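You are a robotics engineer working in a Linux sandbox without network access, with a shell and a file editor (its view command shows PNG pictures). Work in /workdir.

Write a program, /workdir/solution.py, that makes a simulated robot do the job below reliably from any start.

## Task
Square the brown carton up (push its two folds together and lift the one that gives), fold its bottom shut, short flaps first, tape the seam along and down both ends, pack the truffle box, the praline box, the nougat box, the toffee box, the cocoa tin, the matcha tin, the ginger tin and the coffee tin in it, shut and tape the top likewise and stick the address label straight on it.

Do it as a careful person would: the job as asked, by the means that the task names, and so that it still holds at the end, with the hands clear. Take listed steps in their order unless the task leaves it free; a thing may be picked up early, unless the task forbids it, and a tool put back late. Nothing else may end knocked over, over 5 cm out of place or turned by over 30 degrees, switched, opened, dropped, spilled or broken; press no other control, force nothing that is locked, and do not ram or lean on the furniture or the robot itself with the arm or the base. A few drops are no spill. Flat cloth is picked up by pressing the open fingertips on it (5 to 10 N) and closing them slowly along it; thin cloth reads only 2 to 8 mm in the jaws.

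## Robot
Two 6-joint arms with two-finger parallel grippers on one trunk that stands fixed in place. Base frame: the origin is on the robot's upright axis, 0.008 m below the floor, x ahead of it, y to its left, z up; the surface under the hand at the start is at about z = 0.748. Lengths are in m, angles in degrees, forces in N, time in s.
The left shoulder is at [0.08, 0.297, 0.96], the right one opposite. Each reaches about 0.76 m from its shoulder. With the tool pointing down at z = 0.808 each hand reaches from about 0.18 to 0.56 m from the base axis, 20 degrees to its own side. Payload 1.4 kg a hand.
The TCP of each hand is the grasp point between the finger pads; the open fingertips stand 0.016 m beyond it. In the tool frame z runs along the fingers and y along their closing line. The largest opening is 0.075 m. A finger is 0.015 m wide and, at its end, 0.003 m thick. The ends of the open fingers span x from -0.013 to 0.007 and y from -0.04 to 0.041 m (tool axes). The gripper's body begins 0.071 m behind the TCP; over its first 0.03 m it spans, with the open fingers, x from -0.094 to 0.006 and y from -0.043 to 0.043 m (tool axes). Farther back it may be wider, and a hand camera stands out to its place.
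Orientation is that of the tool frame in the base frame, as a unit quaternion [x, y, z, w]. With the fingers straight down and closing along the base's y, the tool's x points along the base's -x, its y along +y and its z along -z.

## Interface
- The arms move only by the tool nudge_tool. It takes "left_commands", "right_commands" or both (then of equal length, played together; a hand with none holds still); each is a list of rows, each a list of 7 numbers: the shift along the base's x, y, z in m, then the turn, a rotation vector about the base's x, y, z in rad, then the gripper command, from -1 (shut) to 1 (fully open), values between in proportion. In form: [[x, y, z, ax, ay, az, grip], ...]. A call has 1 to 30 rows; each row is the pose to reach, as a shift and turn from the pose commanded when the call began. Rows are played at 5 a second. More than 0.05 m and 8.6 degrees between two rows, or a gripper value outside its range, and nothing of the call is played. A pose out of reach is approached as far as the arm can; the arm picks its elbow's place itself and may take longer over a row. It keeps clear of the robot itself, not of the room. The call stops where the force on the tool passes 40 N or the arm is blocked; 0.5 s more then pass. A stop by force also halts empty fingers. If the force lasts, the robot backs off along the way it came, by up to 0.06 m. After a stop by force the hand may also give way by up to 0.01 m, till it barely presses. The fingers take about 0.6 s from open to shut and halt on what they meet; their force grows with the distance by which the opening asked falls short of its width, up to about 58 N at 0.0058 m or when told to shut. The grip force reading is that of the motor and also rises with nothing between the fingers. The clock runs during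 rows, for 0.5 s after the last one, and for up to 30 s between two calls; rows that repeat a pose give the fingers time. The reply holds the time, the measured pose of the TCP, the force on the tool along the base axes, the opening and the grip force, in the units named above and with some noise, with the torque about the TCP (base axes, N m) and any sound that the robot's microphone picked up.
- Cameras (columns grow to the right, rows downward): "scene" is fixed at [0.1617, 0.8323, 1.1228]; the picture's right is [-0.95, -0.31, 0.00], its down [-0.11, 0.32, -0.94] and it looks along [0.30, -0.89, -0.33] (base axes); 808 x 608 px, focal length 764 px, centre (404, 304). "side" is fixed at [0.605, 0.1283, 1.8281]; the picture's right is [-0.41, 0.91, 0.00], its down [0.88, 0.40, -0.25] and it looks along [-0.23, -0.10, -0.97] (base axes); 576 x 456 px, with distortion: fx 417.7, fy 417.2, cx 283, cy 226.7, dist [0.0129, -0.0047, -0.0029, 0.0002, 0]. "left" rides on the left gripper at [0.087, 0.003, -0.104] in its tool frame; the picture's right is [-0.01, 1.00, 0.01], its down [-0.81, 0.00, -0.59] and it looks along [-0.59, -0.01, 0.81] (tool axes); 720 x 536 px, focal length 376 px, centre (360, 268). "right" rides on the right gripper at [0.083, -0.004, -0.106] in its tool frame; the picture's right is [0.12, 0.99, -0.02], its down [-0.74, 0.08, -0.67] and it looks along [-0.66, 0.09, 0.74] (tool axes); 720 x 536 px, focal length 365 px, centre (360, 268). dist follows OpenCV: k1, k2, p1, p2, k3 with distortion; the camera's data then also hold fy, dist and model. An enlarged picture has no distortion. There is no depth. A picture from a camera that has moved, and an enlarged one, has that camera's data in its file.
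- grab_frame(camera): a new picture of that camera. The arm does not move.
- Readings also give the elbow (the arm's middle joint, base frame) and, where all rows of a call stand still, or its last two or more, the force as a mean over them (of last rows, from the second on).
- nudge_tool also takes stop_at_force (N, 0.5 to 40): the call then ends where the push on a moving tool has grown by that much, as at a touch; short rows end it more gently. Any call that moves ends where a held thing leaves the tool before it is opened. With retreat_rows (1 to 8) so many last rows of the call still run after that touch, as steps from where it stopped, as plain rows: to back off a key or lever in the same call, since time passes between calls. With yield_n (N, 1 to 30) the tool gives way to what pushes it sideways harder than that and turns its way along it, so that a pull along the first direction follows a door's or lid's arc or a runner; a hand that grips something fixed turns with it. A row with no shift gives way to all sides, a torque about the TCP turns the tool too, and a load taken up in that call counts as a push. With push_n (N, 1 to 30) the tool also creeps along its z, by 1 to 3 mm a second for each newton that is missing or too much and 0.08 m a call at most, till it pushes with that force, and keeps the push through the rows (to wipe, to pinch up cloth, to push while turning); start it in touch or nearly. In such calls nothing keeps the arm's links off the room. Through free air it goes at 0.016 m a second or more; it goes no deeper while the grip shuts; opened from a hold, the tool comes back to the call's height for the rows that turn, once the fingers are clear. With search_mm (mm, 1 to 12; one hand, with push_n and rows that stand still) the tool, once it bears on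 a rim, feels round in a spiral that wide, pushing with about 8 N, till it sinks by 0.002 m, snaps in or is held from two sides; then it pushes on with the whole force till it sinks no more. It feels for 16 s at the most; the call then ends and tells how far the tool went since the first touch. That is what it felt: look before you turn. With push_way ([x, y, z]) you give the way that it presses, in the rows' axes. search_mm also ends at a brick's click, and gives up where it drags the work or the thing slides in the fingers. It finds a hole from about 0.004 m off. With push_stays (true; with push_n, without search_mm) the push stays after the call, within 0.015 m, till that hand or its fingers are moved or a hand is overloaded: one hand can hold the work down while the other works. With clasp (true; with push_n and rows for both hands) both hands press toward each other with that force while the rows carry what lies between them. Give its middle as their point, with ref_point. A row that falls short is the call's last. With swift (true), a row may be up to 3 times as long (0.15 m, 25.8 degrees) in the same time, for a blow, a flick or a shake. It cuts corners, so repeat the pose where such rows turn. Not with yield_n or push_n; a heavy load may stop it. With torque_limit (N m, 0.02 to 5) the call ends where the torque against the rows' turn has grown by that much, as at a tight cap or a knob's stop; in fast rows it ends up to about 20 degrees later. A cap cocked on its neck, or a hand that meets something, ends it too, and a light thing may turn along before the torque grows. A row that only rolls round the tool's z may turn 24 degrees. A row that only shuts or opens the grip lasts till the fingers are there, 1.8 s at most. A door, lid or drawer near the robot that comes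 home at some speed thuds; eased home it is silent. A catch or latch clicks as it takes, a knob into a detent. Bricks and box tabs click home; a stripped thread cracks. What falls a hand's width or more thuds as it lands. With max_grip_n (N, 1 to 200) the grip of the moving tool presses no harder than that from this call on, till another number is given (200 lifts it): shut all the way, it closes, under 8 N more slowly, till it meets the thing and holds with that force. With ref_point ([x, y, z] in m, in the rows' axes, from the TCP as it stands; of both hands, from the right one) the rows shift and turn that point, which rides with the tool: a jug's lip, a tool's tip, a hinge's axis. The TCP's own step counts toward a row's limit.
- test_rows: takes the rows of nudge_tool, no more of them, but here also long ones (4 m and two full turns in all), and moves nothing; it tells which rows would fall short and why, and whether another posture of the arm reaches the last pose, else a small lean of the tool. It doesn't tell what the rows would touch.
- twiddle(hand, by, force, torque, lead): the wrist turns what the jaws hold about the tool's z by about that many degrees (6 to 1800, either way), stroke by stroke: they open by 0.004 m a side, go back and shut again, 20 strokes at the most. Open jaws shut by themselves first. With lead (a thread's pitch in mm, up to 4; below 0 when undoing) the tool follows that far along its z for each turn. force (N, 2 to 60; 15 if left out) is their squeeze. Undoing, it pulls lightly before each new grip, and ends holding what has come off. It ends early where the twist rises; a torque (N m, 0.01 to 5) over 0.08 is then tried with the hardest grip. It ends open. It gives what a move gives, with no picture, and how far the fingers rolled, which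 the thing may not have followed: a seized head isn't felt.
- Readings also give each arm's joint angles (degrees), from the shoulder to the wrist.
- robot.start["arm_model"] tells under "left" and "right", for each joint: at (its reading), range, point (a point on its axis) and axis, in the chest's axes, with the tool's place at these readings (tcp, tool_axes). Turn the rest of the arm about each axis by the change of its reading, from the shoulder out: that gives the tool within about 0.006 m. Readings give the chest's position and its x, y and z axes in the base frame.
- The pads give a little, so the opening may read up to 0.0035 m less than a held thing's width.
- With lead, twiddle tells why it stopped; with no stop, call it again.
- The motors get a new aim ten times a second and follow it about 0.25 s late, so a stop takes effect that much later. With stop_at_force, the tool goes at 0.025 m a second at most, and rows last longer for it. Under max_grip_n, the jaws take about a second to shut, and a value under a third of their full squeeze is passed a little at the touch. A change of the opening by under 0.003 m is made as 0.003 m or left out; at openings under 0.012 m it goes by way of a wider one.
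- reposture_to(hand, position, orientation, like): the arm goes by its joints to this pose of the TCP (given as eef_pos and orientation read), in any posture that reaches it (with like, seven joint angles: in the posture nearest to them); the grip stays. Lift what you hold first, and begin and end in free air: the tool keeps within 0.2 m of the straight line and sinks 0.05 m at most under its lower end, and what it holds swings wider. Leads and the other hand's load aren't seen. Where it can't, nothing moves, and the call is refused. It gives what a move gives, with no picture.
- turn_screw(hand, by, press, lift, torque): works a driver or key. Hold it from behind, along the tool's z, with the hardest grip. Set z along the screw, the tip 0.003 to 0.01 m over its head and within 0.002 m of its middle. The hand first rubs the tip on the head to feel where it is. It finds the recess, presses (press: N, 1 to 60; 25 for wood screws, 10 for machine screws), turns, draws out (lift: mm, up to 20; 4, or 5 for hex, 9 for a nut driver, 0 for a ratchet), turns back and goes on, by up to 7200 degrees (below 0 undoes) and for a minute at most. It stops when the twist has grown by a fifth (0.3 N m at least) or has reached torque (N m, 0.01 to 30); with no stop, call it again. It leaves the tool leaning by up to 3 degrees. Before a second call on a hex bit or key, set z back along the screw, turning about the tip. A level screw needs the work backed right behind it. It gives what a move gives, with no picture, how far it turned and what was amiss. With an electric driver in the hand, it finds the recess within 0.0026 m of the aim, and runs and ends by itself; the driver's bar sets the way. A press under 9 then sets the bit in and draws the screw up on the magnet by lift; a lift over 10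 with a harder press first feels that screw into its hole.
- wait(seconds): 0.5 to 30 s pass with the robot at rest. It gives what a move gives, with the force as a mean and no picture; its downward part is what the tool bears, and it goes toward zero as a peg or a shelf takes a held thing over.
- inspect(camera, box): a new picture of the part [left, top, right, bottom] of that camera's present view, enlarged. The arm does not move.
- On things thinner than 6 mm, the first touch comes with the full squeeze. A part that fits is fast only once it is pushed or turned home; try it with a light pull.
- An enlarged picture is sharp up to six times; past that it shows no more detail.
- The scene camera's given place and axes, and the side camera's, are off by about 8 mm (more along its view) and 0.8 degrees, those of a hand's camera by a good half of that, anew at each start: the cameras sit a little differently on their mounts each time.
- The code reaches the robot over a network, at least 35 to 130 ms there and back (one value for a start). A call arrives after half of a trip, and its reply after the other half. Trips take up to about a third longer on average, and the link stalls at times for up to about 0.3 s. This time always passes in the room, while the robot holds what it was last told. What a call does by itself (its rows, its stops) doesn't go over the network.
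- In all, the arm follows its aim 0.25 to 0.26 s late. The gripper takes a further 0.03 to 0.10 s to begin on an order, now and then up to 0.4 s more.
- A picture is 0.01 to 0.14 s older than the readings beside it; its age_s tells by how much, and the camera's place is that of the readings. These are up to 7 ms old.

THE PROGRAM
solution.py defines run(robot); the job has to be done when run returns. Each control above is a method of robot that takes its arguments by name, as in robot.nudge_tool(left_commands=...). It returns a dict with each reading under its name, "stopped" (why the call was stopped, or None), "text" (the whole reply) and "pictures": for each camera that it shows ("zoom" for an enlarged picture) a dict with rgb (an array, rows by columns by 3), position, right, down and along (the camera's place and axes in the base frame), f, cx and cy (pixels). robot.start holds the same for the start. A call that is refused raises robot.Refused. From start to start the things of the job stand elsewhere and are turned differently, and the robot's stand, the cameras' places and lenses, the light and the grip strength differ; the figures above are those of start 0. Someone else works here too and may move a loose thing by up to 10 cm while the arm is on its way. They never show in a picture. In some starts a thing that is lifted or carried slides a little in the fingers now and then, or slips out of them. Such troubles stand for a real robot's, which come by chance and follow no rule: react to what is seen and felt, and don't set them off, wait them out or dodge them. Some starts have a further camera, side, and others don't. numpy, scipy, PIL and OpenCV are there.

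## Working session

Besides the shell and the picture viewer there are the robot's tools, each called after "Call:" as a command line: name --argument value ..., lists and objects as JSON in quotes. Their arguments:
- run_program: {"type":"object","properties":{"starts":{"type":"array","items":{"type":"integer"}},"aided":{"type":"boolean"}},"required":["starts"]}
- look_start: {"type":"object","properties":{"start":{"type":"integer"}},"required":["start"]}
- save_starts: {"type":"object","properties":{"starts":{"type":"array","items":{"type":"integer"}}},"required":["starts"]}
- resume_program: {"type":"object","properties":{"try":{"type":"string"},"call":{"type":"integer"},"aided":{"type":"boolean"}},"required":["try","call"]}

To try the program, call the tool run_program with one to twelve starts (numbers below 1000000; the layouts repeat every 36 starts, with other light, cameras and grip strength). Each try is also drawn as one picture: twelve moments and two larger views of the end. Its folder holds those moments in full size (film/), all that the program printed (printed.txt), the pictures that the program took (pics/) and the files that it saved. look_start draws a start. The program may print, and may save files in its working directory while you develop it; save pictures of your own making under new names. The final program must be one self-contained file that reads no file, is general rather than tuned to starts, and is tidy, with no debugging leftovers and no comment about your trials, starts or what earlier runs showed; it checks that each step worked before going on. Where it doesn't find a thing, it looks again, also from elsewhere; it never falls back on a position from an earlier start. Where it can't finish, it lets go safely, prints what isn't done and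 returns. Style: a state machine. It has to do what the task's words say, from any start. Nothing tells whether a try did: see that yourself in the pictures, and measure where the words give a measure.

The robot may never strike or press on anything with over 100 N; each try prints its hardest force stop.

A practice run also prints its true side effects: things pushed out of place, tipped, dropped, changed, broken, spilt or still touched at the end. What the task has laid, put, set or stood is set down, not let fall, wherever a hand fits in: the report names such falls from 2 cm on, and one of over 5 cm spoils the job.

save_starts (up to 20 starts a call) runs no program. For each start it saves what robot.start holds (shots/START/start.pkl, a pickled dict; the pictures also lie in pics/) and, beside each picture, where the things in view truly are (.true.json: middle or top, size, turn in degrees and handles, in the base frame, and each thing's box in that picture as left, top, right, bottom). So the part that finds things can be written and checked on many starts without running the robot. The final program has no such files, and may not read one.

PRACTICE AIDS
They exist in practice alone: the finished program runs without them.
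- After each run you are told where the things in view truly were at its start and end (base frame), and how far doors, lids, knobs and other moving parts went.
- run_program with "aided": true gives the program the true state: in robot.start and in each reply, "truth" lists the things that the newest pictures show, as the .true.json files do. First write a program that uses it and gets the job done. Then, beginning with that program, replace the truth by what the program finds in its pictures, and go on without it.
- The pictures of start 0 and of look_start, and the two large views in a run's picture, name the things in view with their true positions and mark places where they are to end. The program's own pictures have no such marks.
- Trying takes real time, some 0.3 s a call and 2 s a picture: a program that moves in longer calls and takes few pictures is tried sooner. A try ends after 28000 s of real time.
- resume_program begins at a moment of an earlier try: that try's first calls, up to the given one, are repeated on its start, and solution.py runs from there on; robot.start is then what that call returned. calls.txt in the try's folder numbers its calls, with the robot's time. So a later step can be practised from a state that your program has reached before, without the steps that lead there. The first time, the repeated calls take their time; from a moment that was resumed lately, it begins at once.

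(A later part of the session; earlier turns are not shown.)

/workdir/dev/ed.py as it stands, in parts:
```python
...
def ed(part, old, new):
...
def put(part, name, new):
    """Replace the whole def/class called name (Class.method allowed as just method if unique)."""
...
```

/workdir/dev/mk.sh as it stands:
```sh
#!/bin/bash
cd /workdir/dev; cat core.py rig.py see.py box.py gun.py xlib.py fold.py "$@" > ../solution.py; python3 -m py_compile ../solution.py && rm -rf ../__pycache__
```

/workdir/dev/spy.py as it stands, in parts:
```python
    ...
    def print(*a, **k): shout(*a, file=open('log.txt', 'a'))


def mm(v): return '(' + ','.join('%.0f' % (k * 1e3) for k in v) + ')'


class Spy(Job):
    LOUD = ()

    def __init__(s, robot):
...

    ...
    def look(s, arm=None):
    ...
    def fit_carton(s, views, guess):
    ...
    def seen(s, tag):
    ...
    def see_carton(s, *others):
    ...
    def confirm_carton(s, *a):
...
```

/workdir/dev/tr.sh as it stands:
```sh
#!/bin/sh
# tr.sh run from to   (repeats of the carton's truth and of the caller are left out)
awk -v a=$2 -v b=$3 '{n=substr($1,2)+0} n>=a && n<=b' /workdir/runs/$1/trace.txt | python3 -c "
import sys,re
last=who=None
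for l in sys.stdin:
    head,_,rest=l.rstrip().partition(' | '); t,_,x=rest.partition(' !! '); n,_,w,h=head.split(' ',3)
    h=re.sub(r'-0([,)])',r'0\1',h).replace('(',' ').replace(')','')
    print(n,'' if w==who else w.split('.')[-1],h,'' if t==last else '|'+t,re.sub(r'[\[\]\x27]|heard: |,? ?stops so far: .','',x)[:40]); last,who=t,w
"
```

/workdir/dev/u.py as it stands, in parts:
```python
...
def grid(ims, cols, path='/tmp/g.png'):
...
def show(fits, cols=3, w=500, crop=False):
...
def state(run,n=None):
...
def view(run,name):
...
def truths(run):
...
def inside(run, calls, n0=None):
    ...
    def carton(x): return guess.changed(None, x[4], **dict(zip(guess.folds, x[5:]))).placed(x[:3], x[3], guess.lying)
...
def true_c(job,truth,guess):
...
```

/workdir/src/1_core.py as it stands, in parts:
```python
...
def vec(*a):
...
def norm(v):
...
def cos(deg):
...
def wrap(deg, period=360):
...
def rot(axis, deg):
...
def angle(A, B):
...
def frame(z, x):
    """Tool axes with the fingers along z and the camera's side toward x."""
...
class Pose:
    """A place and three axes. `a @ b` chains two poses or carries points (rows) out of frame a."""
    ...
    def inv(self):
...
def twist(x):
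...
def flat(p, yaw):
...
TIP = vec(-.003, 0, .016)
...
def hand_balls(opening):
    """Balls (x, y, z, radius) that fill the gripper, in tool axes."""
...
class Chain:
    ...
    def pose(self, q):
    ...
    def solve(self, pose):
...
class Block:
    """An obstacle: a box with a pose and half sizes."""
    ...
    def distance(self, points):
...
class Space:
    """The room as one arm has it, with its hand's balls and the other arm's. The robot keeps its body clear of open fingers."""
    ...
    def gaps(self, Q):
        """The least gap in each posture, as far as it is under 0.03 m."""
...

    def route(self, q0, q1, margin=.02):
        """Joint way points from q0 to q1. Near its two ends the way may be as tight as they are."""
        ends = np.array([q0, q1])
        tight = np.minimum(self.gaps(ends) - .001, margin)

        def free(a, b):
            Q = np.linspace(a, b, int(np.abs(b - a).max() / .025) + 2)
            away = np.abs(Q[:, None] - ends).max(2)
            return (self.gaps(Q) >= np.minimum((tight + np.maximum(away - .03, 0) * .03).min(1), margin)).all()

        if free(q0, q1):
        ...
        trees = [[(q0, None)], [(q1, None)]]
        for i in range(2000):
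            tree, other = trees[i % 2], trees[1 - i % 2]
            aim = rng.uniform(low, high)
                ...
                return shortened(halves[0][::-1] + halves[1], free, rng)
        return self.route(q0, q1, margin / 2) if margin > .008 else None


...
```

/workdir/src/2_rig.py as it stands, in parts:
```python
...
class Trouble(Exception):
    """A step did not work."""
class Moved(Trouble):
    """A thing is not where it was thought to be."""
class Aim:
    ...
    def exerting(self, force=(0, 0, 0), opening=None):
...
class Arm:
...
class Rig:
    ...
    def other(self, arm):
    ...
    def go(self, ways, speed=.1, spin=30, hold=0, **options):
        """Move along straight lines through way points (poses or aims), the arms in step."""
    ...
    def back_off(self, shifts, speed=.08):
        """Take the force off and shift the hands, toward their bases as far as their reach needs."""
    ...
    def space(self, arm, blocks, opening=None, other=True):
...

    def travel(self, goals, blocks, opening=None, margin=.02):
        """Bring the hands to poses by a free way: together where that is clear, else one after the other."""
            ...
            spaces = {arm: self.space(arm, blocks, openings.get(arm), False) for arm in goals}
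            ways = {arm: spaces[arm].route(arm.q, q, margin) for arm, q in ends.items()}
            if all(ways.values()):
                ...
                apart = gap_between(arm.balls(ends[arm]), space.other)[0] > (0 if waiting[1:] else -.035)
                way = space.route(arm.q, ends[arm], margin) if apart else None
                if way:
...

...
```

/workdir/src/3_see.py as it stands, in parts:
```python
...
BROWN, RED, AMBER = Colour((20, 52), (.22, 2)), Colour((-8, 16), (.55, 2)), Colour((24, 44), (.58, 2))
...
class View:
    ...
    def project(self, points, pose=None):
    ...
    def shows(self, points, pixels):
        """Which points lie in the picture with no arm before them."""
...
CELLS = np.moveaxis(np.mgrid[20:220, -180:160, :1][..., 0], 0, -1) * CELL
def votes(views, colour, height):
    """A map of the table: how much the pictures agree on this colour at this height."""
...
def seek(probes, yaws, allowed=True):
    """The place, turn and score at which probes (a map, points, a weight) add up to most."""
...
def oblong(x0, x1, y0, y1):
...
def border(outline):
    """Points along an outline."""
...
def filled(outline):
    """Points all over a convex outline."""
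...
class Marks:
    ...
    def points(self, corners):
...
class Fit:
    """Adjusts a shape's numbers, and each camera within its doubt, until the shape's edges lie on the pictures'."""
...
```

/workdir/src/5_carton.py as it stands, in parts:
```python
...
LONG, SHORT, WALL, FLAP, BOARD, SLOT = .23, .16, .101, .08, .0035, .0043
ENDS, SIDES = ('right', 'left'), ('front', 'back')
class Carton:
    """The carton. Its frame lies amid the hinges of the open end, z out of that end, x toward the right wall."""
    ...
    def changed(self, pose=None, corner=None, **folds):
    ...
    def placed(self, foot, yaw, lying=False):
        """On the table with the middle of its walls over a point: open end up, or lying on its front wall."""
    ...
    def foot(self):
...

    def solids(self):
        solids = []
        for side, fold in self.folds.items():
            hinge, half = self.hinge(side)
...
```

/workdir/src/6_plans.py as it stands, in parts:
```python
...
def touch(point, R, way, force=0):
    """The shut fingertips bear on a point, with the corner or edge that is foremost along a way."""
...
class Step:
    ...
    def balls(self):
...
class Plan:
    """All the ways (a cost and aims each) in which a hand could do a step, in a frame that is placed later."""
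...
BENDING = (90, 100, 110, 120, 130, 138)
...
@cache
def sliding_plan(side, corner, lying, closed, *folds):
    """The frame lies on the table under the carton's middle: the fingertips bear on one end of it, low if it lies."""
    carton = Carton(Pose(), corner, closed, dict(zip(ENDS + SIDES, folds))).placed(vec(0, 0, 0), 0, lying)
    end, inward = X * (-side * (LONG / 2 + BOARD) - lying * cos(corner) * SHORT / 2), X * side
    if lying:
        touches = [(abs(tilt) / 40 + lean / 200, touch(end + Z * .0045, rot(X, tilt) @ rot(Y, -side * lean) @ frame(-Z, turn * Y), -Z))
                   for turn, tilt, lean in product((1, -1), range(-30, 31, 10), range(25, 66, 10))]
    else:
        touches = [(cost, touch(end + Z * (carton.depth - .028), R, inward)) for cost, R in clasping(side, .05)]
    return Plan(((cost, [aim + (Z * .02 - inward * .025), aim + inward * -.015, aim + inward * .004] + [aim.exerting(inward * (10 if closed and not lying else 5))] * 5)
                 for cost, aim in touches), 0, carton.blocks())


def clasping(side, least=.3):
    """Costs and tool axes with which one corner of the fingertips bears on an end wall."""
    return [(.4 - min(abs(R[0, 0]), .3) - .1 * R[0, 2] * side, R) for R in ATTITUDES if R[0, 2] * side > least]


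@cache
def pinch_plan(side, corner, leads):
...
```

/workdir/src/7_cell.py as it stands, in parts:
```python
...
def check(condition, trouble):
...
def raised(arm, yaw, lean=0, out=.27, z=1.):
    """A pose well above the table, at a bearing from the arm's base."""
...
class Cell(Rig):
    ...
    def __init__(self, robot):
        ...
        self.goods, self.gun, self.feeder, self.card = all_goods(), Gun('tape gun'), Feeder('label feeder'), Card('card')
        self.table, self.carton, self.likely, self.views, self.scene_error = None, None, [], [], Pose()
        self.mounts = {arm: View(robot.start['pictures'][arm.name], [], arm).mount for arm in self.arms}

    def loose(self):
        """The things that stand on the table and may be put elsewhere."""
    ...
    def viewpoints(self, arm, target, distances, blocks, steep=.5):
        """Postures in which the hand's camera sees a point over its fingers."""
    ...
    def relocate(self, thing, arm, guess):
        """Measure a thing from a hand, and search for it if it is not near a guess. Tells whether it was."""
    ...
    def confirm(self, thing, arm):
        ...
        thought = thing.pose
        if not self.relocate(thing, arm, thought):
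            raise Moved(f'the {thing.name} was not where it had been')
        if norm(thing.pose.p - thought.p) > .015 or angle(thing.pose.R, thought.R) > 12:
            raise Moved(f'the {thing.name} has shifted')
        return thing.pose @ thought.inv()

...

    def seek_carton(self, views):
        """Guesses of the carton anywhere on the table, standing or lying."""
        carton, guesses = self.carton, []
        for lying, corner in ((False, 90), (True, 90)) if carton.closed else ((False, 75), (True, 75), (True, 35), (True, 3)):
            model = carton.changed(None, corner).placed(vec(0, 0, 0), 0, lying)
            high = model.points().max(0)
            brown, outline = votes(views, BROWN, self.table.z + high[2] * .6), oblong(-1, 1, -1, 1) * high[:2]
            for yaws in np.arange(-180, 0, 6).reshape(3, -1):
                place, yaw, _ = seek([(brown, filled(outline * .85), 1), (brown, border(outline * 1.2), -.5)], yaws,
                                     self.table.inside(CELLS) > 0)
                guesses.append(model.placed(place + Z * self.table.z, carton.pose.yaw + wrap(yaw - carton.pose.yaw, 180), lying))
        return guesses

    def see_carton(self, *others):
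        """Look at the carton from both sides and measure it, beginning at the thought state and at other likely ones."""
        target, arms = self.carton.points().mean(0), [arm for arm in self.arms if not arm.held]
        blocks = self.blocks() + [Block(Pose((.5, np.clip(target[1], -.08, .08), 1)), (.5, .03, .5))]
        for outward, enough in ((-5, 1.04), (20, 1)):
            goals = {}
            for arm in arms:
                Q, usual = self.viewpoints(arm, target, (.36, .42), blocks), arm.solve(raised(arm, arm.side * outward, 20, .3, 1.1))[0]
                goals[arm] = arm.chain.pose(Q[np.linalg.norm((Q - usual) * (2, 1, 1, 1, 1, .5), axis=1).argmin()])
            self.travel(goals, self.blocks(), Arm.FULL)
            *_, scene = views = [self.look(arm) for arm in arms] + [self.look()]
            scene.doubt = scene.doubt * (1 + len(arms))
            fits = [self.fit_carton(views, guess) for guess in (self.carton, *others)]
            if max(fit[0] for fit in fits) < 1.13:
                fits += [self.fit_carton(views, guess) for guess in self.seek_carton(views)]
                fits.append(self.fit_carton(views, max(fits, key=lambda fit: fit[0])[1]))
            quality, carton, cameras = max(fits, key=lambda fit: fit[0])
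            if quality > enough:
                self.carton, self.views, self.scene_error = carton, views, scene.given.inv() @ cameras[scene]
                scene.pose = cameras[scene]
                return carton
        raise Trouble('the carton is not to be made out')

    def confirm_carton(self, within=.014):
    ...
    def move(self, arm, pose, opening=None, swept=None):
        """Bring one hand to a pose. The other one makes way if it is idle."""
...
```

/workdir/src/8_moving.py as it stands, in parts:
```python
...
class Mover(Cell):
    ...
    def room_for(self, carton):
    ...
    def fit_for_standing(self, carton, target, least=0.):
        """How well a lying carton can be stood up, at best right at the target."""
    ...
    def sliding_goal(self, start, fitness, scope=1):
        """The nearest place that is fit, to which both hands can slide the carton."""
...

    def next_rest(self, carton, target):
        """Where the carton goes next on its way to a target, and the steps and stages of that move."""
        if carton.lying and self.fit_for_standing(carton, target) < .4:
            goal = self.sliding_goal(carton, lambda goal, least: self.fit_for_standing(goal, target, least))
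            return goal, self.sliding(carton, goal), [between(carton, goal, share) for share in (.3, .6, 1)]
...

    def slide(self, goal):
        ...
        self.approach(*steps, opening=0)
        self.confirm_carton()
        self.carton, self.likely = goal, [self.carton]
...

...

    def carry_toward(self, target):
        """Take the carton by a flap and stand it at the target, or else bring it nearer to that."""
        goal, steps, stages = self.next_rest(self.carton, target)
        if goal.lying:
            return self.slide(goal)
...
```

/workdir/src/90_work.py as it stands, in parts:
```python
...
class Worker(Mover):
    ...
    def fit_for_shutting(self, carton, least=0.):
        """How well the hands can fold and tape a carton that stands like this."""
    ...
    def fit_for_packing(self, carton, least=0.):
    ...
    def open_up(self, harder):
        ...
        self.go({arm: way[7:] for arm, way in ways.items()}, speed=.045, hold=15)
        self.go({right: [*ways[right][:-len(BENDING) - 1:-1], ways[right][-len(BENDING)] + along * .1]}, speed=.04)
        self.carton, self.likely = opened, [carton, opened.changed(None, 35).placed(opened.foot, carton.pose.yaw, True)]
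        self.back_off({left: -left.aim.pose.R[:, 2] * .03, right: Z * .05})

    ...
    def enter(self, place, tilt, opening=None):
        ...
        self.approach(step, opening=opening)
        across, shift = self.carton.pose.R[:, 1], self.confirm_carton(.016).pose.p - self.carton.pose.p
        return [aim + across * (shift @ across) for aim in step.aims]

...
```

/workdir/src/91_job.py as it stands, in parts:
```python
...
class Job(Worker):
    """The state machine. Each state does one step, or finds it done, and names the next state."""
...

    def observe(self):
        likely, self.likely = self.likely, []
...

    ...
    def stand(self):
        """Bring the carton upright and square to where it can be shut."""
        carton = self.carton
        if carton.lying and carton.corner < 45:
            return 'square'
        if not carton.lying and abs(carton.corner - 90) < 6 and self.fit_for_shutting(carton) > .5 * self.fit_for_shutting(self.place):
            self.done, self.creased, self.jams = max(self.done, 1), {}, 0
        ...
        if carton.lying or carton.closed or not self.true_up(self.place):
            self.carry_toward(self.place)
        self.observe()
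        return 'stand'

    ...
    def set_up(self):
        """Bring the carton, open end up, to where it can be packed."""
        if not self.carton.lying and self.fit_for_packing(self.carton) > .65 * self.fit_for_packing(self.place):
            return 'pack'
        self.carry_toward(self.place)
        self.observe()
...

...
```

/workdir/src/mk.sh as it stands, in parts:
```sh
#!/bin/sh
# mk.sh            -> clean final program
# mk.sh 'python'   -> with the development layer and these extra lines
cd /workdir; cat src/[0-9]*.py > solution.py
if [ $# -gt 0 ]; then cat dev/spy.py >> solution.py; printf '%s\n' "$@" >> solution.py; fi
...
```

```bash
cd /workdir; grep -n "class Block" -A14 src/1_core.py; grep -n "def hand_balls" -B2 -A22 src/1_core.py; dev/q <<'E'
from ed import *
ed(1, '''    def route(self, q0, q1, margin=.02):
        """Joint way points from q0 to q1. Near its two ends the way may be as tight as they are."""
        ends = np.array([q0, q1])
        tight = np.minimum(self.gaps(ends) - .001, margin)

        def free(a, b):
            Q = np.linspace(a, b, int(np.abs(b - a).max() / .025) + 2)
            away = np.abs(Q[:, None] - ends).max(2)
            return (self.gaps(Q) >= np.minimum((tight + np.maximum(away - .03, 0) * .03).min(1), margin)).all()
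''', '''    def route(self, q0, q1, margin=.02, shunned=()):
        """Joint way points from q0 to q1, round the shunned blocks if that can be. Near its ends the way may be as tight as they are."""
        ends, spaces = np.array([q0, q1]), [self] + ([Space(self.chain, self.hand, shunned)] if shunned else [])
        tights = [np.minimum(space.gaps(ends) - .001, margin) for space in spaces]

        def free(a, b):
            Q = np.linspace(a, b, int(np.abs(b - a).max() / .025) + 2)
            wider = np.maximum(np.abs(Q[:, None] - ends).max(2) - .03, 0) * .03
            return all((space.gaps(Q) >= np.minimum((tight + wider).min(1), margin)).all() for space, tight in zip(spaces, tights))
''')
ed(1, "        for i in range(2000):\n            tree, other", "        for i in range(500 if shunned else 2000):\n            tree, other")
ed(1, "return self.route(q0, q1, margin / 2) if margin > .008 else None", "return self.route(q0, q1, margin if shunned else margin / 2) if margin > .008 else None")
ed(2, "def travel(self, goals, blocks, opening=None, margin=.02):", "def travel(self, goals, blocks, opening=None, margin=.02, shunned=()):")
ed(2, "spaces[arm].route(arm.q, q, margin)", "spaces[arm].route(arm.q, q, margin, shunned)")
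ed(2, "space.route(arm.q, ends[arm], margin)", "space.route(arm.q, ends[arm], margin, shunned)")
ed(5, '''    def solids(self):
        solids = []
        for side''', '''    def halo(self):
        """The room that it may take if it has been pushed a little."""
        base = flat(self.foot, self.pose.yaw)
        return Block(base, np.abs(base.inv() @ self.points()).max(0) + (.025, .025, 0))

    def solids(self):
        solids = []
        for side''')
ed(90, """        self.go({right: [*ways[right][:-len(BENDING) - 1:-1], ways[right][-len(BENDING)] + along * .1]}, speed=.04)
""", """        self.go({right: ways[right][:-len(BENDING) - 1:-1]}, speed=.04)
        self.back_off({right: along * .1}, .04)
""")
E
dev/q <<'E'
from u import *
job=state('090_38',252)
for names in (('243l','244r','245s'),('247l','248r','249s'),('254l','255r','256s')):
    V=[view('090_38',n) for n in names]; V[-1].doubt=V[-1].doubt*3
    for g in job.seek_carton(V)[:3]:
        q,c,_=Job.fit_carton(job,V,g); print(mm(g.foot),'%.0f'%g.pose.yaw,g.lying,'-> %.2f'%q,mm(c.foot),'%.0f'%c.pose.yaw)
    q,c,_=Job.fit_carton(job,V,job.carton.placed(vec(.434,-.003,job.table.z),-61)); print('true %.2f'%q,mm(c.foot),'%.0f'%c.pose.yaw)
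E
```

```text
216:class Block:
217-    """An obstacle: a box with a pose and half sizes."""
218-
219-    def __init__(self, pose, half):
220-        self.pose, self.half = pose, np.array(half, float)
221-
222-    def distance(self, points):
223-        x, y, z = np.moveaxis(np.abs((points - self.pose.p) @ self.pose.R) - self.half, -1, 0)
224-        return np.sqrt(sum(np.maximum(d, 0) ** 2 for d in (x, y, z))) + np.minimum(np.maximum(np.maximum(x, y), z), 0)
225-
226-
227-ROBOT = [Block(Pose(middle), half) for middle, half in (
228-    ((.02, 0, .62), (.135, .49, .275)), ((.06, .3, .94), (.055, .06, .05)), ((.06, -.3, .94), (.055, .06, .05)),
229-    ((-.03, 0, 1.2), (.035, .04, .5)), ((-.03, 0, 1.56), (.12, .12, .1)))]
230-
117-
118-
119:def hand_balls(opening):
120-    """Balls (x, y, z, radius) that fill the gripper, in tool axes."""
121-    balls = []
122-    for z, xs, out, r in ((.011, (-.008, .002), .002, .005), (0, (-.009, .001), .003, .007),
123-                          (-.018, (-.022, -.002), .005, .010), (-.038, (-.048, -.026, -.005), .008, .013),
124-                          (-.058, (-.082, -.055, -.03, -.007), .011, .014)):
125-        balls += [(x, s * (opening / 2 + out), z, r) for x in xs for s in (1, -1)]
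126-    balls += [(x, y, -.086, .023) for x in (-.075, -.044, -.013) for y in (-.024, .024)]
127-    balls += [(-.044, 0, -.125, .04), (-.044, 0, -.166, .042), (.095, 0, -.118, .019)]
128-    balls += [(x, 0, -.125, .009) for x in (.01, .03, .05, .07)]
129-    return np.array(balls)
130-
131-
132-class Chain:
133-    """One arm: base yaw, three pitch joints, wrist yaw and roll."""
134-    USED = [0, 1, 3, 4, 5, 6]
135-    LEVEL = np.radians([0, 0, 90, 0, 90, 0])
136-
137-    def __init__(self, model, chest):
138-        used = self.USED
139-        self.limits = np.radians(model['range'])[used]
140-        self.zero = np.radians(model['at'])[used]
141-        self.points = chest @ np.array(model['point'])[used]
(445,-50,731) 30 False -> 0.75 (427,-38,730) 28
(430,250,731) -84 False -> 0.15 (430,250,731) -79
(420,-5,731) -6 False -> 0.76 (413,-10,731) -5
true 1.21 (427,1,732) -61
(430,-20,731) 6 False -> 0.75 (422,-20,731) 4
(435,250,731) -72 False -> 0.35 (433,252,731) -79
(410,-10,731) -6 False -> 0.82 (402,-15,731) -7
true 1.23 (428,-1,731) -61
(440,-50,731) 30 False -> 0.74 (426,-40,731) 28
(430,255,731) -84 False -> 0.26 (429,258,731) -79
(420,-5,731) -6 False -> 0.76 (413,-9,730) -5
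true 1.23 (426,-1,732) -61
```

```bash
cd /workdir; dev/q <<'E'
from ed import *
put(7,'Cell.find','''    def in_sight(self, views, height):
        """The cells of the table over which two pictures show this height."""
        points = CELLS + Z * (self.table.z + height)
        return (self.table.inside(CELLS) > -.03) & (sum(view.shows(points, view.project(points)) for view in views) > min(len(views) - 1, 1))

    def find(self, thing, views):
        """Seek a thing on the table. A good is sought where nothing else stands."""
        allowed = self.table.inside(CELLS) > -.03
        if isinstance(thing, Good):
            allowed = self.in_sight(views, .02)
            for block in [block for other in self.loose() if other is not thing for block in other.blocks()]:
                allowed &= block.distance(CELLS + Z * (self.table.z + .02)) > .012
        return thing.find(views, self.table.z, allowed)
''')
put(7,'Cell.seek_carton','''    def seek_carton(self, views):
        """Guesses of the carton anywhere on the table, standing or lying."""
        carton, guesses = self.carton, []
        for lying, corner in ((False, 90), (True, 90)) if carton.closed else ((False, 80), (True, 75), (True, 35), (True, 3)):
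            model = carton.changed(None, corner).placed(vec(0, 0, 0), 0, lying)
            high = model.points().max(0)
            brown, outline = votes(views, BROWN, self.table.z + high[2] * .6), oblong(-1, 1, -1, 1) * high[:2]
            probes, allowed = [(brown, filled(outline * .85), 1), (brown, border(outline * 1.2), -.5)], self.in_sight(views, high[2] * .6)
            for yaws in np.arange(-180, 0, 6).reshape(5 if corner > 45 else 3, -1):
                place, yaw, _ = seek(probes, yaws, allowed)
                guesses.append(model.placed(place + Z * self.table.z, carton.pose.yaw + wrap(yaw - carton.pose.yaw, 180), lying))
        return guesses
''')
put(7,'Cell.see_carton','''    def see_carton(self, *others):
        """Look at the carton from both sides and measure it, beginning at the thought state and at other likely ones."""
        carton, arms = self.carton, [arm for arm in self.arms if not arm.held]
        for outward, enough in ((-5, 1.04), (20, 1), (5, .97)):
            target, halos, goals = carton.points().mean(0), [guess.halo() for guess in (carton, *others)], {}
            blocks = self.blocks() + halos[:1] + [Block(Pose((.5, np.clip(target[1], -.08, .08), 1)), (.5, .03, .5))]
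            for arm in arms:
                Q, usual = self.viewpoints(arm, target, (.36, .42), blocks), arm.solve(raised(arm, arm.side * outward, 20, .3, 1.1))[0]
                goals[arm] = arm.chain.pose(Q[np.linalg.norm((Q - usual) * (2, 1, 1, 1, 1, .5), axis=1).argmin()])
            self.travel(goals, self.blocks(), Arm.FULL, shunned=halos)
            *_, scene = views = [self.look(arm) for arm in arms] + [self.look()]
            scene.doubt = scene.doubt * (1 + len(arms))
            fits = [self.fit_carton(views, guess) for guess in dict.fromkeys((self.carton, carton, *others))]
            if max(fit[0] for fit in fits) < 1.13:
                fits += [self.fit_carton(views, guess) for guess in self.seek_carton(views)]
                fits.append(self.fit_carton(views, max(fits, key=lambda fit: fit[0])[1]))
            quality, carton, cameras = max(fits, key=lambda fit: fit[0])
            if quality > enough:
                self.carton, self.views, self.scene_error = carton, views, scene.given.inv() @ cameras[scene]
                scene.pose = cameras[scene]
                return carton
        raise Trouble('the carton is not to be made out')
''')
put(7,'Cell.confirm_carton','''    def confirm_carton(self, within=.016):
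        """With the hands where they are, make sure that the carton has stayed in its place. Returns it as it is seen.

        A difference that comes again after a new measurement lies with the cameras, so more is allowed then.
        """
        quality, carton, _ = self.fit_carton([self.look(arm) for arm in self.arms if arm.held is not self.gun] + [self.look()], self.carton)
        if quality < .95 - .07 * self.doubts or np.abs(carton.points() - self.carton.points())[:, :2].max() > within + .006 * self.doubts:
            self.doubts += 1
            raise Moved('the carton has shifted')
        self.doubts = 0
        return carton.placed(vec(*carton.foot[:2], self.table.z), carton.pose.yaw, carton.lying)
''')
ed(7,"self.table, self.carton, self.likely, self.views, self.scene_error = None, None, [], [], Pose()","self.table, self.carton, self.likely, self.views, self.scene_error, self.doubts = None, None, [], [], Pose(), 0")
ed(90,"self.confirm_carton(.016)","self.confirm_carton()")
ed('spy.py',"    LOUD = ()\n","    LOUD, doubts = (), 0\n")
E
grep -n "Moved" src/*.py | head; dev/q <<'E'
from u import *
job=state('090_38',252)
for names in (('243l','244r','245s'),('247l','248r','249s'),('254l','255r','256s')):
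    V=[view('090_38',n) for n in names]; V[-1].doubt=V[-1].doubt*3
    q,c,_=max((Job.fit_carton(job,V,g) for g in job.seek_carton(V)),key=lambda f:f[0]); print('%.2f'%q,mm(c.foot),'%.0f'%c.pose.yaw,c.lying)
for n in (123,135,147,159,171,184):
    job=state('090_40',n); c=job.carton; t=job.place
    f=job.fit_for_standing(c,t); g=job.sliding_goal(c, lambda goal, least: job.fit_for_standing(goal, t, least))
    print(n,mm(c.foot),'%.0f c%.0f fit %.2f'%(c.pose.yaw,c.corner,f),'goal',mm(g.foot),'%.0f fit %.2f room %.2f'%(g.pose.yaw,job.fit_for_standing(g,t),job.room_for(g)))
print(mm(job.card.pose.p),job.card.pose.yaw,mm(job.table.pose.p),job.table.pose.yaw)
for x in np.arange(.34,.56,.03): print('%.2f'%x,' | '.join(' '.join('%.1f'%min(job.room_for(g),job.fit_for_standing(g,t)) for g in [c.placed(vec(x,y,job.table.z),yaw,True) for yaw in (-100,-85,-70,-55)]) for y in (-.1,-.04,.02,.08,.14)))
E
```

```text
src/2_rig.py:9:class Moved(Trouble):
src/7_cell.py:146:            raise Moved(f'the {thing.name} was not where it had been')
src/7_cell.py:148:            raise Moved(f'the {thing.name} has shifted')
src/7_cell.py:204:            raise Moved('the carton has shifted')
1.21 (427,0,732) -61 False
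0.84 (405,-20,731) -53 True
1.22 (426,-2,732) -61 False
123 (308,69,746) -84 c65 fit -0.70 goal (400,80,746) -69 fit 0.48 room 1.00
135 (372,77,746) -79 c70 fit 0.03 goal (430,80,746) -79 fit 0.59 room 1.00
147 (404,85,746) -87 c70 fit 0.12 goal (430,80,746) -72 fit 0.67 room 1.00
159 (404,74,746) -84 c69 fit 0.08 goal (400,80,746) -69 fit 0.58 room 1.00
171 (378,75,746) -80 c67 fit -0.70 goal (430,80,746) -80 fit 0.54 room 1.00
184 (405,88,746) -87 c71 fit 0.14 goal (430,80,746) -72 fit 0.69 room 1.00
(690,-56,746) 4.902071272320654 (155,560,746) 3.0000000000000004
0.34 -0.7 -0.7 -0.7 -0.7 | -0.7 -0.7 -0.7 -0.7 | -0.7 -0.7 -0.7 -0.7 | -0.7 -0.7 -0.7 -0.7 | -0.7 -0.7 -0.7 -0.7
0.37 -0.7 -0.7 -0.7 0.2 | -0.7 -0.7 0.1 0.3 | -0.7 -0.7 0.2 0.2 | -0.7 -0.7 0.2 0.2 | -0.7 -0.7 0.3 0.0
0.40 0.2 0.2 0.3 0.8 | 0.2 0.2 0.4 0.8 | 0.1 0.2 0.4 0.8 | 0.0 0.2 0.4 0.8 | -0.7 0.1 0.6 0.8
0.43 0.8 0.6 0.8 0.8 | 0.6 0.6 0.8 0.9 | 0.4 0.6 0.8 0.9 | 0.3 0.4 0.7 0.9 | 0.3 0.5 0.7 0.9
0.46 0.9 0.9 0.9 0.9 | 0.8 0.9 0.9 0.9 | 0.6 0.7 0.9 0.9 | 0.6 0.4 0.8 0.9 | 0.5 0.2 0.6 0.9
0.49 0.8 0.8 0.8 0.8 | 0.9 0.9 0.9 0.9 | 0.7 0.8 0.9 0.9 | 0.7 0.4 0.9 0.9 | 0.6 0.2 0.6 0.8
0.52 0.3 0.8 0.8 0.4 | 0.1 0.9 0.6 0.2 | -0.1 0.9 0.4 0.1 | 0.3 0.7 0.2 -0.1 | 0.5 0.4 0.0 -0.3
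0.55 -0.6 0.4 -0.3 -0.6 | -0.7 0.2 -0.5 -0.7 | -0.8 0.0 -0.6 -0.8 | -0.6 -0.2 -0.7 -0.9 | -0.3 -0.3 -0.8 -0.9
```

```bash
cd /workdir; dev/tr.sh 090_start40 124 145; dev/q <<'E'
from u import *
job=state('090_40',135); T=truths('090_40')
for n in (137,141,142,143):
    if n not in T: continue
    c=true_c(job,T[n][0],job.carton)
    for a,k in zip(job.arms,T[n][1]):
        C,r=a.chain.balls(k[0],hand_balls(0)); d=np.array([b.distance(C[0])-r for b in c.blocks()]); d2=d.copy(); L=len(a.chain.link); d2[:,L:L+8]=1
        i,j=np.unravel_index(d2.argmin(),d.shape); F=flat(c.foot,c.pose.yaw).inv(); p=F@a.chain.pose(k[0])
        print(n,a.name,'gap %.0f blk %d ball %d'%(d2[i,j]*1e3,i,j-L),'tip',mm(p@TIP),'z',p.R[:,2].round(2),'x',p.R[:,0].round(2),'c%.0f'%c.corner)
grid([cv2.resize(view('090_40',n).rgb[:,:,::-1],(560,418)) for n in ('138l','139r','140s')],3)
E
```

```text
#124 travel l 292,244,26 e 1,0,1 F 1,-1,0 w0 r 321,-39,28 e 3,0,1 F 1,-1,3 w0 |T(308,70,77) y-84 t0 c65 f0/0/0/0 
#125 settle r 319,-40,26 e 0,-1,-1 F 1,-2,1 w0  
#129 slide l 295,217,7 e 1,-3,3 F -1,4,1 w0 r 312,-15,2 e -4,1,-2 F -1,-4,0 w0 |T(308,69,78) y-84 t2 c61 f0/0/0/0? 
#130  l 345,217,10 e -2,-6,5 F -4,3,3 w0 r 423,5,-1 e -7,4,-5 F -6,-3,0 w0 |T(348,74,78) y-68 t1 c50 f0/0/0/0? 
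#131 back_off l 339,246,13 e 1,0,-1 F 4,-1,-3 w0 r 437,-21,12 e -2,1,-3 F -8,0,3 w0 |T(403,64,66) y-68 t0 c51 f0/0/0/0 
#132 travel l 321,183,247 e -1,1,-2 F -1,1,-2 w75 r 357,-139,238 e 2,1,-1 F 4,1,1 w75 |T(372,78,79) y-79 t0 c70 f0/0/0/0 
#136 travel l 339,243,26 e -1,0,0 F -2,-1,0 w8 r 396,-37,27 e 2,-1,1 F -1,-1,0 w0  
#137 settle r 396,-36,26 e 2,0,0 F 0,0,1 w0  
#141 slide l 346,216,8 e 2,-4,4 F 1,3,0 w0 r 387,-10,3 e -3,2,-1 F -2,-3,1 w0 |T(372,78,81) y-79 t2 c59 f0/0/0/0? 
#142  l 401,219,9 e -1,-5,5 F -3,3,0 w0 r 442,-5,2 e -6,5,-2 F -3,-3,0 w0 |T(399,80,81) y-79 t1 c51 f0/0/0/0? 
#143 back_off l 394,246,11 e -3,-2,-3 F 0,0,-1 w0 r 447,-34,7 e -5,0,-7 F 2,1,-1 w0 |T(429,60,66) y-79 t0 c52 f0/0/0/0 
#144 travel l 352,182,249 e 0,0,-3 F 0,0,-2 w75 r 360,-125,249 e 2,1,-1 F 2,-1,-1 w75 |T(404,85,79) y-87 t0 c70 f0/0/0/0 
137 left gap 44 blk 2 ball 11 tip (-168,-2,26) z [ 0.57  0.   -0.82] x [ 0. -1.  0.] c70
137 right gap 25 blk 0 ball 8 tip (116,3,26) z [-0.9  -0.   -0.43] x [ 0.   -1.   -0.01] c70
141 left gap 5 blk 2 ball 11 tip (-139,1,10) z [ 0.59  0.   -0.81] x [ 0.01 -1.    0.  ] c59
141 right gap 13 blk 0 ball 8 tip (88,-1,5) z [-0.91 -0.01 -0.42] x [ 0.01 -1.    0.01] c59
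142 left gap -2 blk 2 ball 11 tip (-134,28,11) z [ 0.59  0.   -0.81] x [ 0. -1.  0.] c51
142 right gap 15 blk 0 ball 27 tip (90,27,4) z [-0.9  -0.02 -0.43] x [ 0.02 -1.    0.01] c51
143 left gap 42 blk 2 ball 9 tip (-188,0,13) z [ 0.57 -0.   -0.82] x [ 0.01 -1.    0.01] c52
143 right gap 16 blk 0 ball 10 tip (94,1,9) z [-0.9  -0.02 -0.43] x [ 0.01 -1.    0.02] c52
```

View /tmp/g.png

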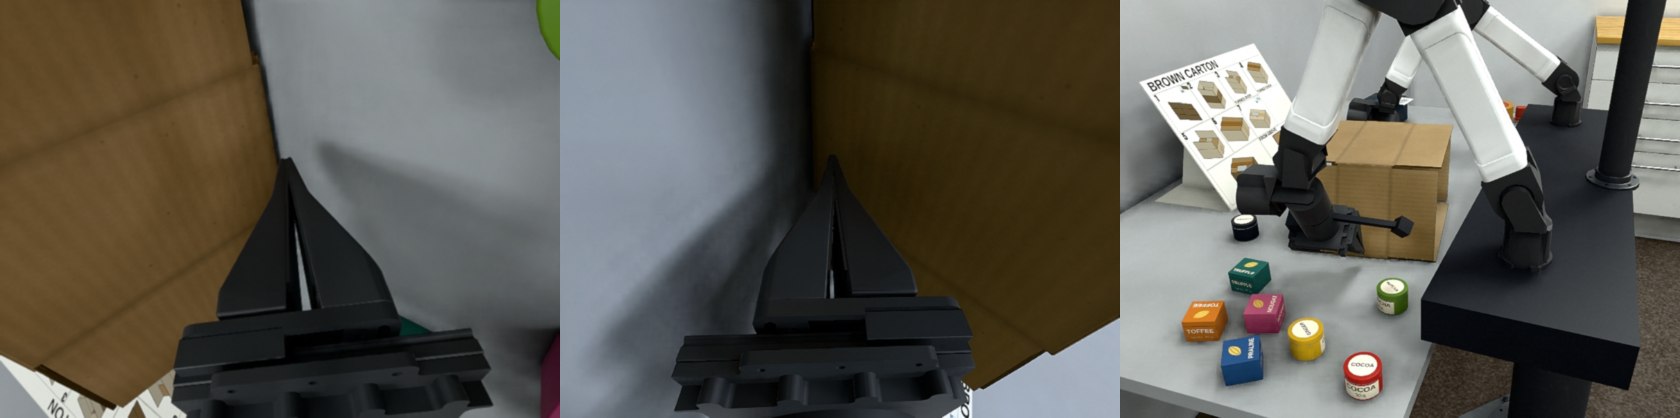

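```bash
cd /workdir; dev/q <<'E'
from ed import *
put(6,'sliding_plan','''@cache
def sliding_plan(side, corner, lying, closed, *folds):
    """The frame lies on the table under the carton's middle: the fingertips bear on one end of it, from the table if it lies."""
    carton = Carton(Pose(), corner, closed, dict(zip(ENDS + SIDES, folds))).placed(vec(0, 0, 0), 0, lying)
    end, inward = X * (-side * (LONG / 2 + BOARD) - lying * cos(corner) * SHORT / 2), X * side
    if lying:
        force = inward * 7 - Z * (2.5 if side > 0 else .5)
        touches = [(abs(tilt) / 40 + lean / 200, touch(end + Z * .001, rot(X, tilt) @ rot(Y, -side * lean) @ frame(-Z, turn * Y), -Z))
                   for turn, tilt, lean in product((1, -1), range(-30, 31, 10), range(25, 66, 10))]
    else:
        force = inward * (10 if closed else 5)
        touches = [(cost, touch(end + Z * (carton.depth - .028), R, inward)) for cost, R in clasping(side, .05)]

    def way(aim):
        near = aim.exerting(force * Z)
        return [aim + (Z * .023 - inward * .025), near + inward * -.015, near + inward * .004] + [aim.exerting(force)] * 5

    return Plan(((cost, way(aim)) for cost, aim in touches), 0, carton.blocks())
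''')
ed(8,'''    def next_rest(self, carton, target):
        """Where the carton goes next on its way to a target, and the steps and stages of that move."""
        if carton.lying and self.fit_for_standing(carton, target) < .4:
            goal = self.sliding_goal(carton, lambda goal, least: self.fit_for_standing(goal, target, least))''','''    def next_rest(self, carton, target, care=1.):
        """Where the carton goes next on its way to a target, and the steps and stages of that move."""
        if carton.lying and self.fit_for_standing(carton, target) < .4 * care:
            goal = self.sliding_goal(carton, lambda goal, least: self.fit_for_standing(goal, target, least / .75) * .75)''')
ed(8,"def carry_toward(self, target):","def carry_toward(self, target, care):")
ed(8,"self.next_rest(self.carton, target)\n","self.next_rest(self.carton, target, care)\n")
ed(91,'''    def observe(self):''','''    def care(self, usual):
        """1 for the usual number of visits to a state, and less as it has to make do."""
        return np.interp(self.visits[self.stage], (usual, usual + 6), (1, .1))

    def observe(self):''')
ed(91,'''        carton = self.carton
        if carton.lying and carton.corner < 45:
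            return 'square'
        if not carton.lying and abs(carton.corner - 90) < 6 and self.fit_for_shutting(carton) > .5 * self.fit_for_shutting(self.place):''','''        carton, care = self.carton, self.care(4)
        if carton.lying and carton.corner < 45:
            return 'square'
        square = not carton.lying and abs(carton.corner - 90) < 10 - 4 * care
        if square and self.fit_for_shutting(carton) > .5 * care * self.fit_for_shutting(self.place):''')
ed(91,"""            self.carry_toward(self.place)
        self.observe()
        return 'stand'""","""            self.carry_toward(self.place, care)
        self.observe()
        return 'stand'""")
ed(91,"""        if not self.carton.lying and self.fit_for_packing(self.carton) > .65 * self.fit_for_packing(self.place):
            return 'pack'
        self.carry_toward(self.place)""","""        care = self.care(3)
        if not self.carton.lying and self.fit_for_packing(self.carton) > .65 * care * self.fit_for_packing(self.place):
            return 'pack'
        self.carry_toward(self.place, care)""")
E
grep -c '^@cache' src/6_plans.py; grep -B2 -A1 'def sliding_plan' src/6_plans.py; sed -i 's/raise Moved(/raise Trouble(/' src/7_cell.py; dev/q <<'E'
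from ed import *
ed(2,'''class Moved(Trouble):
    """A thing is not where it was thought to be."""


''','')
ed(7,'''        if not self.relocate(thing, arm, thought):
            raise Trouble(f'the {thing.name} was not where it had been')
        if norm(thing.pose.p - thought.p) > .015 or angle(thing.pose.R, thought.R) > 12:
            raise Trouble(f'the {thing.name} has shifted')
''','''        check(self.relocate(thing, arm, thought), f'the {thing.name} was not where it had been')
        check(norm(thing.pose.p - thought.p) < .015 and angle(thing.pose.R, thought.R) < 12, f'the {thing.name} has shifted')
''')
E
cat > solution.py <<'E'
import pickle
def run(robot):
    out=[robot.grab_frame(camera=c) for c in ('right',)]
    pickle.dump(out,open('shot.pkl','wb'))
E
```

```text
17

@cache
def sliding_plan(side, corner, lying, closed, *folds):
    """The frame lies on the table under the carton's middle: the fingertips bear on one end of it, from the table if it lies."""
```

```bash
cd /workdir; src/mk.sh "RESUME=(83,301)" "def HOOK(job): job.look(job.right); job.look(); job.look(job.left); job.state=None"
```

```text
(no output)
```

Call:
resume_program --try "090_start50" --call 83 --aided true

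```text
start 50: the program ran to its end; ended at 129 s after 3 calls; force stops 0; side effects: order gun is still touched; picture: runs/091_start50/film.png
truly, at the start (base frame, m): brown carton middle [0.361, -0.04, 0.734], turned -95.0 degrees; truffle box middle [0.33, 0.18, 0.75], turned -170.0 degrees; brown carton inside top [0.317, -0.037, 0.816], turned -95.0 degrees; praline box middle [0.499, 0.298, 0.75], turned 22.0 degrees; nougat box middle [0.629, 0.147, 0.75], turned 110.0 degrees; toffee box middle [0.556, 0.201, 0.75], turned 126.0 degrees; cocoa tin middle [0.455, 0.203, 0.751], turned 30.0 degrees; matcha tin middle [0.408, 0.385, 0.751], turned -54.0 degrees; ginger tin middle [0.581, -0.011, 0.751], turned -101.0 degrees; coffee tin middle [0.458, 0.125, 0.751], turned 52.0 degrees; address label middle [0.329, -0.555, 0.807], turned -100.0 degrees; brown carton left wall middle [0.364, -0.005, 0.741], turned to 2.0 degrees (shut 90.0, open 0.0); brown carton front bottom flap middle [0.27, -0.033, 0.734], turned to 0.0 degrees (shut 90.0, open 0.0); brown carton left bottom flap middle [0.277, 0.002, 0.741], turned to 0.0 degrees (shut 90.0, open 0.0); brown carton back wall middle [0.348, -0.2, 0.744], turned to 178.0 degrees (shut 90.0, open 0.0); brown carton back bottom flap middle [0.257, -0.192, 0.744], turned to 0.0 degrees (shut 90.0, open 0.0)
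truly, at the end (base frame, m): truffle box middle [0.33, 0.18, 0.75], turned -170.0 degrees; brown carton inside top [0.317, -0.037, 0.816], turned -95.0 degrees; praline box middle [0.499, 0.298, 0.75], turned 22.0 degrees; nougat box middle [0.629, 0.147, 0.75], turned 110.0 degrees; toffee box middle [0.556, 0.201, 0.75], turned 126.0 degrees; cocoa tin middle [0.455, 0.203, 0.751], turned 30.0 degrees; matcha tin middle [0.408, 0.385, 0.751], turned -54.0 degrees; ginger tin middle [0.322, 0.443, 0.751], turned -75.0 degrees; coffee tin middle [0.374, 0.276, 0.751], turned 44.0 degrees; address label middle [0.329, -0.555, 0.807], turned -100.0 degrees; red tape gun middle [0.487, -0.617, 0.789], turned -108.0 degrees; label feeder middle [0.361, -0.56, 0.77], turned -100.0 degrees; brown carton right top flap middle [0.432, -0.242, 0.737], turned to -0.0 degrees (shut 90.0, open 0.0); brown carton back top flap middle [0.439, -0.207, 0.744], turned to 0.0 degrees (shut 90.0, open 0.0); brown carton right wall middle [0.345, -0.235, 0.737], turned to 2.0 degrees (shut 90.0, open 0.0); brown carton back wall middle [0.348, -0.2, 0.744], turned to 178.0 degrees (shut 90.0, open 0.0)
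truly, parts that move: brown carton left wall turns from 90 (shut) to 0 (open) degrees: 2 at the start, 2 to 2 on the way, 2 at the end; brown carton front bottom flap turns from 90 (shut) to 0 (open) degrees: 0 at the start, 0 to 0 on the way, 0 at the end; brown carton left bottom flap turns from 90 (shut) to 0 (open) degrees: 0 at the start, 0 to 0 on the way, 0 at the end; brown carton back wall turns from 90 (shut) to 0 (open) degrees: 178 at the start, 178 to 178 on the way, 178 at the end; brown carton back bottom flap turns from 90 (shut) to 0 (open) degrees: 0 at the start, 0 to 0 on the way, 0 at the end; brown carton right bottom flap turns from 90 (shut) to 0 (open) degrees: -0 at the start, -0 to -0 on the way, -0 at the end; brown carton right wall turns from 90 (shut) to 0 (open) degrees: 2 at the start, 2 to 2 on the way, 2 at the end; brown carton back top flap turns from 90 (shut) to 0 (open) degrees: 0 at the start, 0 to 0 on the way, 0 at the end
done 0 {('prepare', 0, 0): 1} 86
```

Call:
resume_program --try "090_start46" --call 301 --aided true

```text
start 46: the program ran to its end; ended at 458 s after 3 calls; force stops 0; side effects: order carton back bottom is still touched; order carton front bottom is still touched; order gun is still touched; picture: runs/092_start46/film.png
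truly, at the start (base frame, m): brown carton middle [0.46, 0.055, 0.749], turned -106.0 degrees; truffle box middle [0.579, 0.232, 0.765], turned -113.0 degrees; brown carton inside top [0.417, 0.067, 0.831], turned -106.0 degrees; praline box middle [0.667, 0.122, 0.765], turned 25.0 degrees; nougat box middle [0.604, 0.381, 0.765], turned 164.0 degrees; toffee box middle [0.453, 0.398, 0.765], turned -33.0 degrees; cocoa tin middle [0.467, 0.235, 0.766], turned 67.0 degrees; matcha tin middle [0.664, 0.214, 0.766], turned 126.0 degrees; ginger tin middle [0.639, -0.02, 0.766], turned 118.0 degrees; coffee tin middle [0.536, 0.469, 0.766], turned -29.0 degrees; address label middle [0.586, -0.502, 0.822], turned -94.0 degrees; brown carton back bottom flap middle [0.328, -0.073, 0.759], turned to 0.0 degrees (shut 90.0, open 0.0); brown carton front bottom flap middle [0.373, 0.081, 0.749], turned to 0.0 degrees (shut 90.0, open 0.0); brown carton back wall middle [0.415, -0.099, 0.759], turned to 178.0 degrees (shut 90.0, open 0.0); brown carton left bottom flap middle [0.386, 0.113, 0.756], turned to 0.0 degrees (shut 90.0, open 0.0); brown carton left wall middle [0.47, 0.089, 0.756], turned to 2.0 degrees (shut 90.0, open 0.0)
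truly, at the end (base frame, m): brown carton middle [0.501, -0.074, 0.879], turned 142.0 degrees; truffle box middle [0.579, 0.232, 0.765], turned -113.0 degrees; brown carton inside top [0.45, -0.138, 0.923], turned 142.0 degrees; praline box middle [0.667, 0.122, 0.765], turned 25.0 degrees; nougat box middle [0.604, 0.381, 0.765], turned 164.0 degrees; toffee box middle [0.453, 0.398, 0.765], turned -33.0 degrees; cocoa tin middle [0.374, 0.485, 0.766], turned 97.0 degrees; matcha tin middle [0.664, 0.214, 0.766], turned 126.0 degrees; ginger tin middle [0.368, 0.36, 0.766], turned 132.0 degrees; coffee tin middle [0.536, 0.469, 0.766], turned -29.0 degrees; address label middle [0.586, -0.502, 0.822], turned -94.0 degrees; brown carton right bottom flap middle [0.387, -0.09, 0.925], turned to 90.0 degrees (shut 90.0, open 0.0); brown carton right wall middle [0.356, -0.064, 0.879], turned to 87.6 degrees (shut 90.0, open 0.0); red tape gun middle [0.608, -0.265, 1.049], turned 107.0 degrees; brown carton back bottom flap middle [0.419, -0.167, 0.929], turned to 90.3 degrees (shut 90.0, open 0.0); brown carton front bottom flap middle [0.476, -0.106, 0.93], turned to 89.3 degrees (shut 90.0, open 0.0)
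truly, parts that move: brown carton back bottom flap turns from 90 (shut) to 0 (open) degrees: 0 at the start, -17.4 to 90.3 on the way, 90.3 at the end; brown carton front bottom flap turns from 90 (shut) to 0 (open) degrees: 0 at the start, 0 to 90.3 on the way, 89.3 at the end; brown carton back wall turns from 90 (shut) to 0 (open) degrees: 178 at the start, 45 to 178 on the way, 92.4 at the end; brown carton left bottom flap turns from 90 (shut) to 0 (open) degrees: 0 at the start, -0.6 to 159.5 on the way, 92.1 at the end; brown carton left wall turns from 90 (shut) to 0 (open) degrees: 2 at the start, 2 to 135 on the way, 87.6 at the end; brown carton back top flap turns from 90 (shut) to 0 (open) degrees: 0 at the start, -2.3 to 5.8 on the way, 4.7 at the end; brown carton left top flap turns from 90 (shut) to 0 (open) degrees: 0 at the start, -0.8 to 0 on the way, -0.8 at the end; brown carton front top flap turns from 90 (shut) to 0 (open) degrees: 0 at the start, 0 to 1.3 on the way, 1.2 at the end
done 2 {('prepare', 0, 0): 1, ('tape', 2, 0): 1} 304
```

```bash
cd /workdir; dev/q <<'E'
from u import *
def gripfit(thing,arm,v,grip):
    hand=arm.chain.pose(v.read_q+arm.errors[:6])
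    return Fit(lambda x: thing.solids(hand@twist(x)@grip.inv()), np.zeros(6), (.008,.001,.008,.01,.12,.01), [v], (40,28,18,12,8,5,4,3), 9)
F=[]
for r,n,name in (('090_50',83,('091_50','84r')),('090_46',301,('092_46','302r'))):
    job=state(r,n); f=gripfit(job.gun,job.right,view(*name),job.right.grip); F.append(f)
    print(mm(f.x[:3]),np.degrees(f.x[3:]).round(1),f.share,f.count)
show(F,2,700)
E
grep -n "def twist" -A3 src/1_core.py
```

```text
(-2,-0,0) [ 0.1  6.3 -0.1] 0.706376032144935 76.28861147165298
(5,-0,6) [ 0.  -1.8 -0.1] 0.5915767807709543 56.19979417324066
101:def twist(x):
102-    return Pose(x[:3], expm(x[3:]))
103-
104-
```

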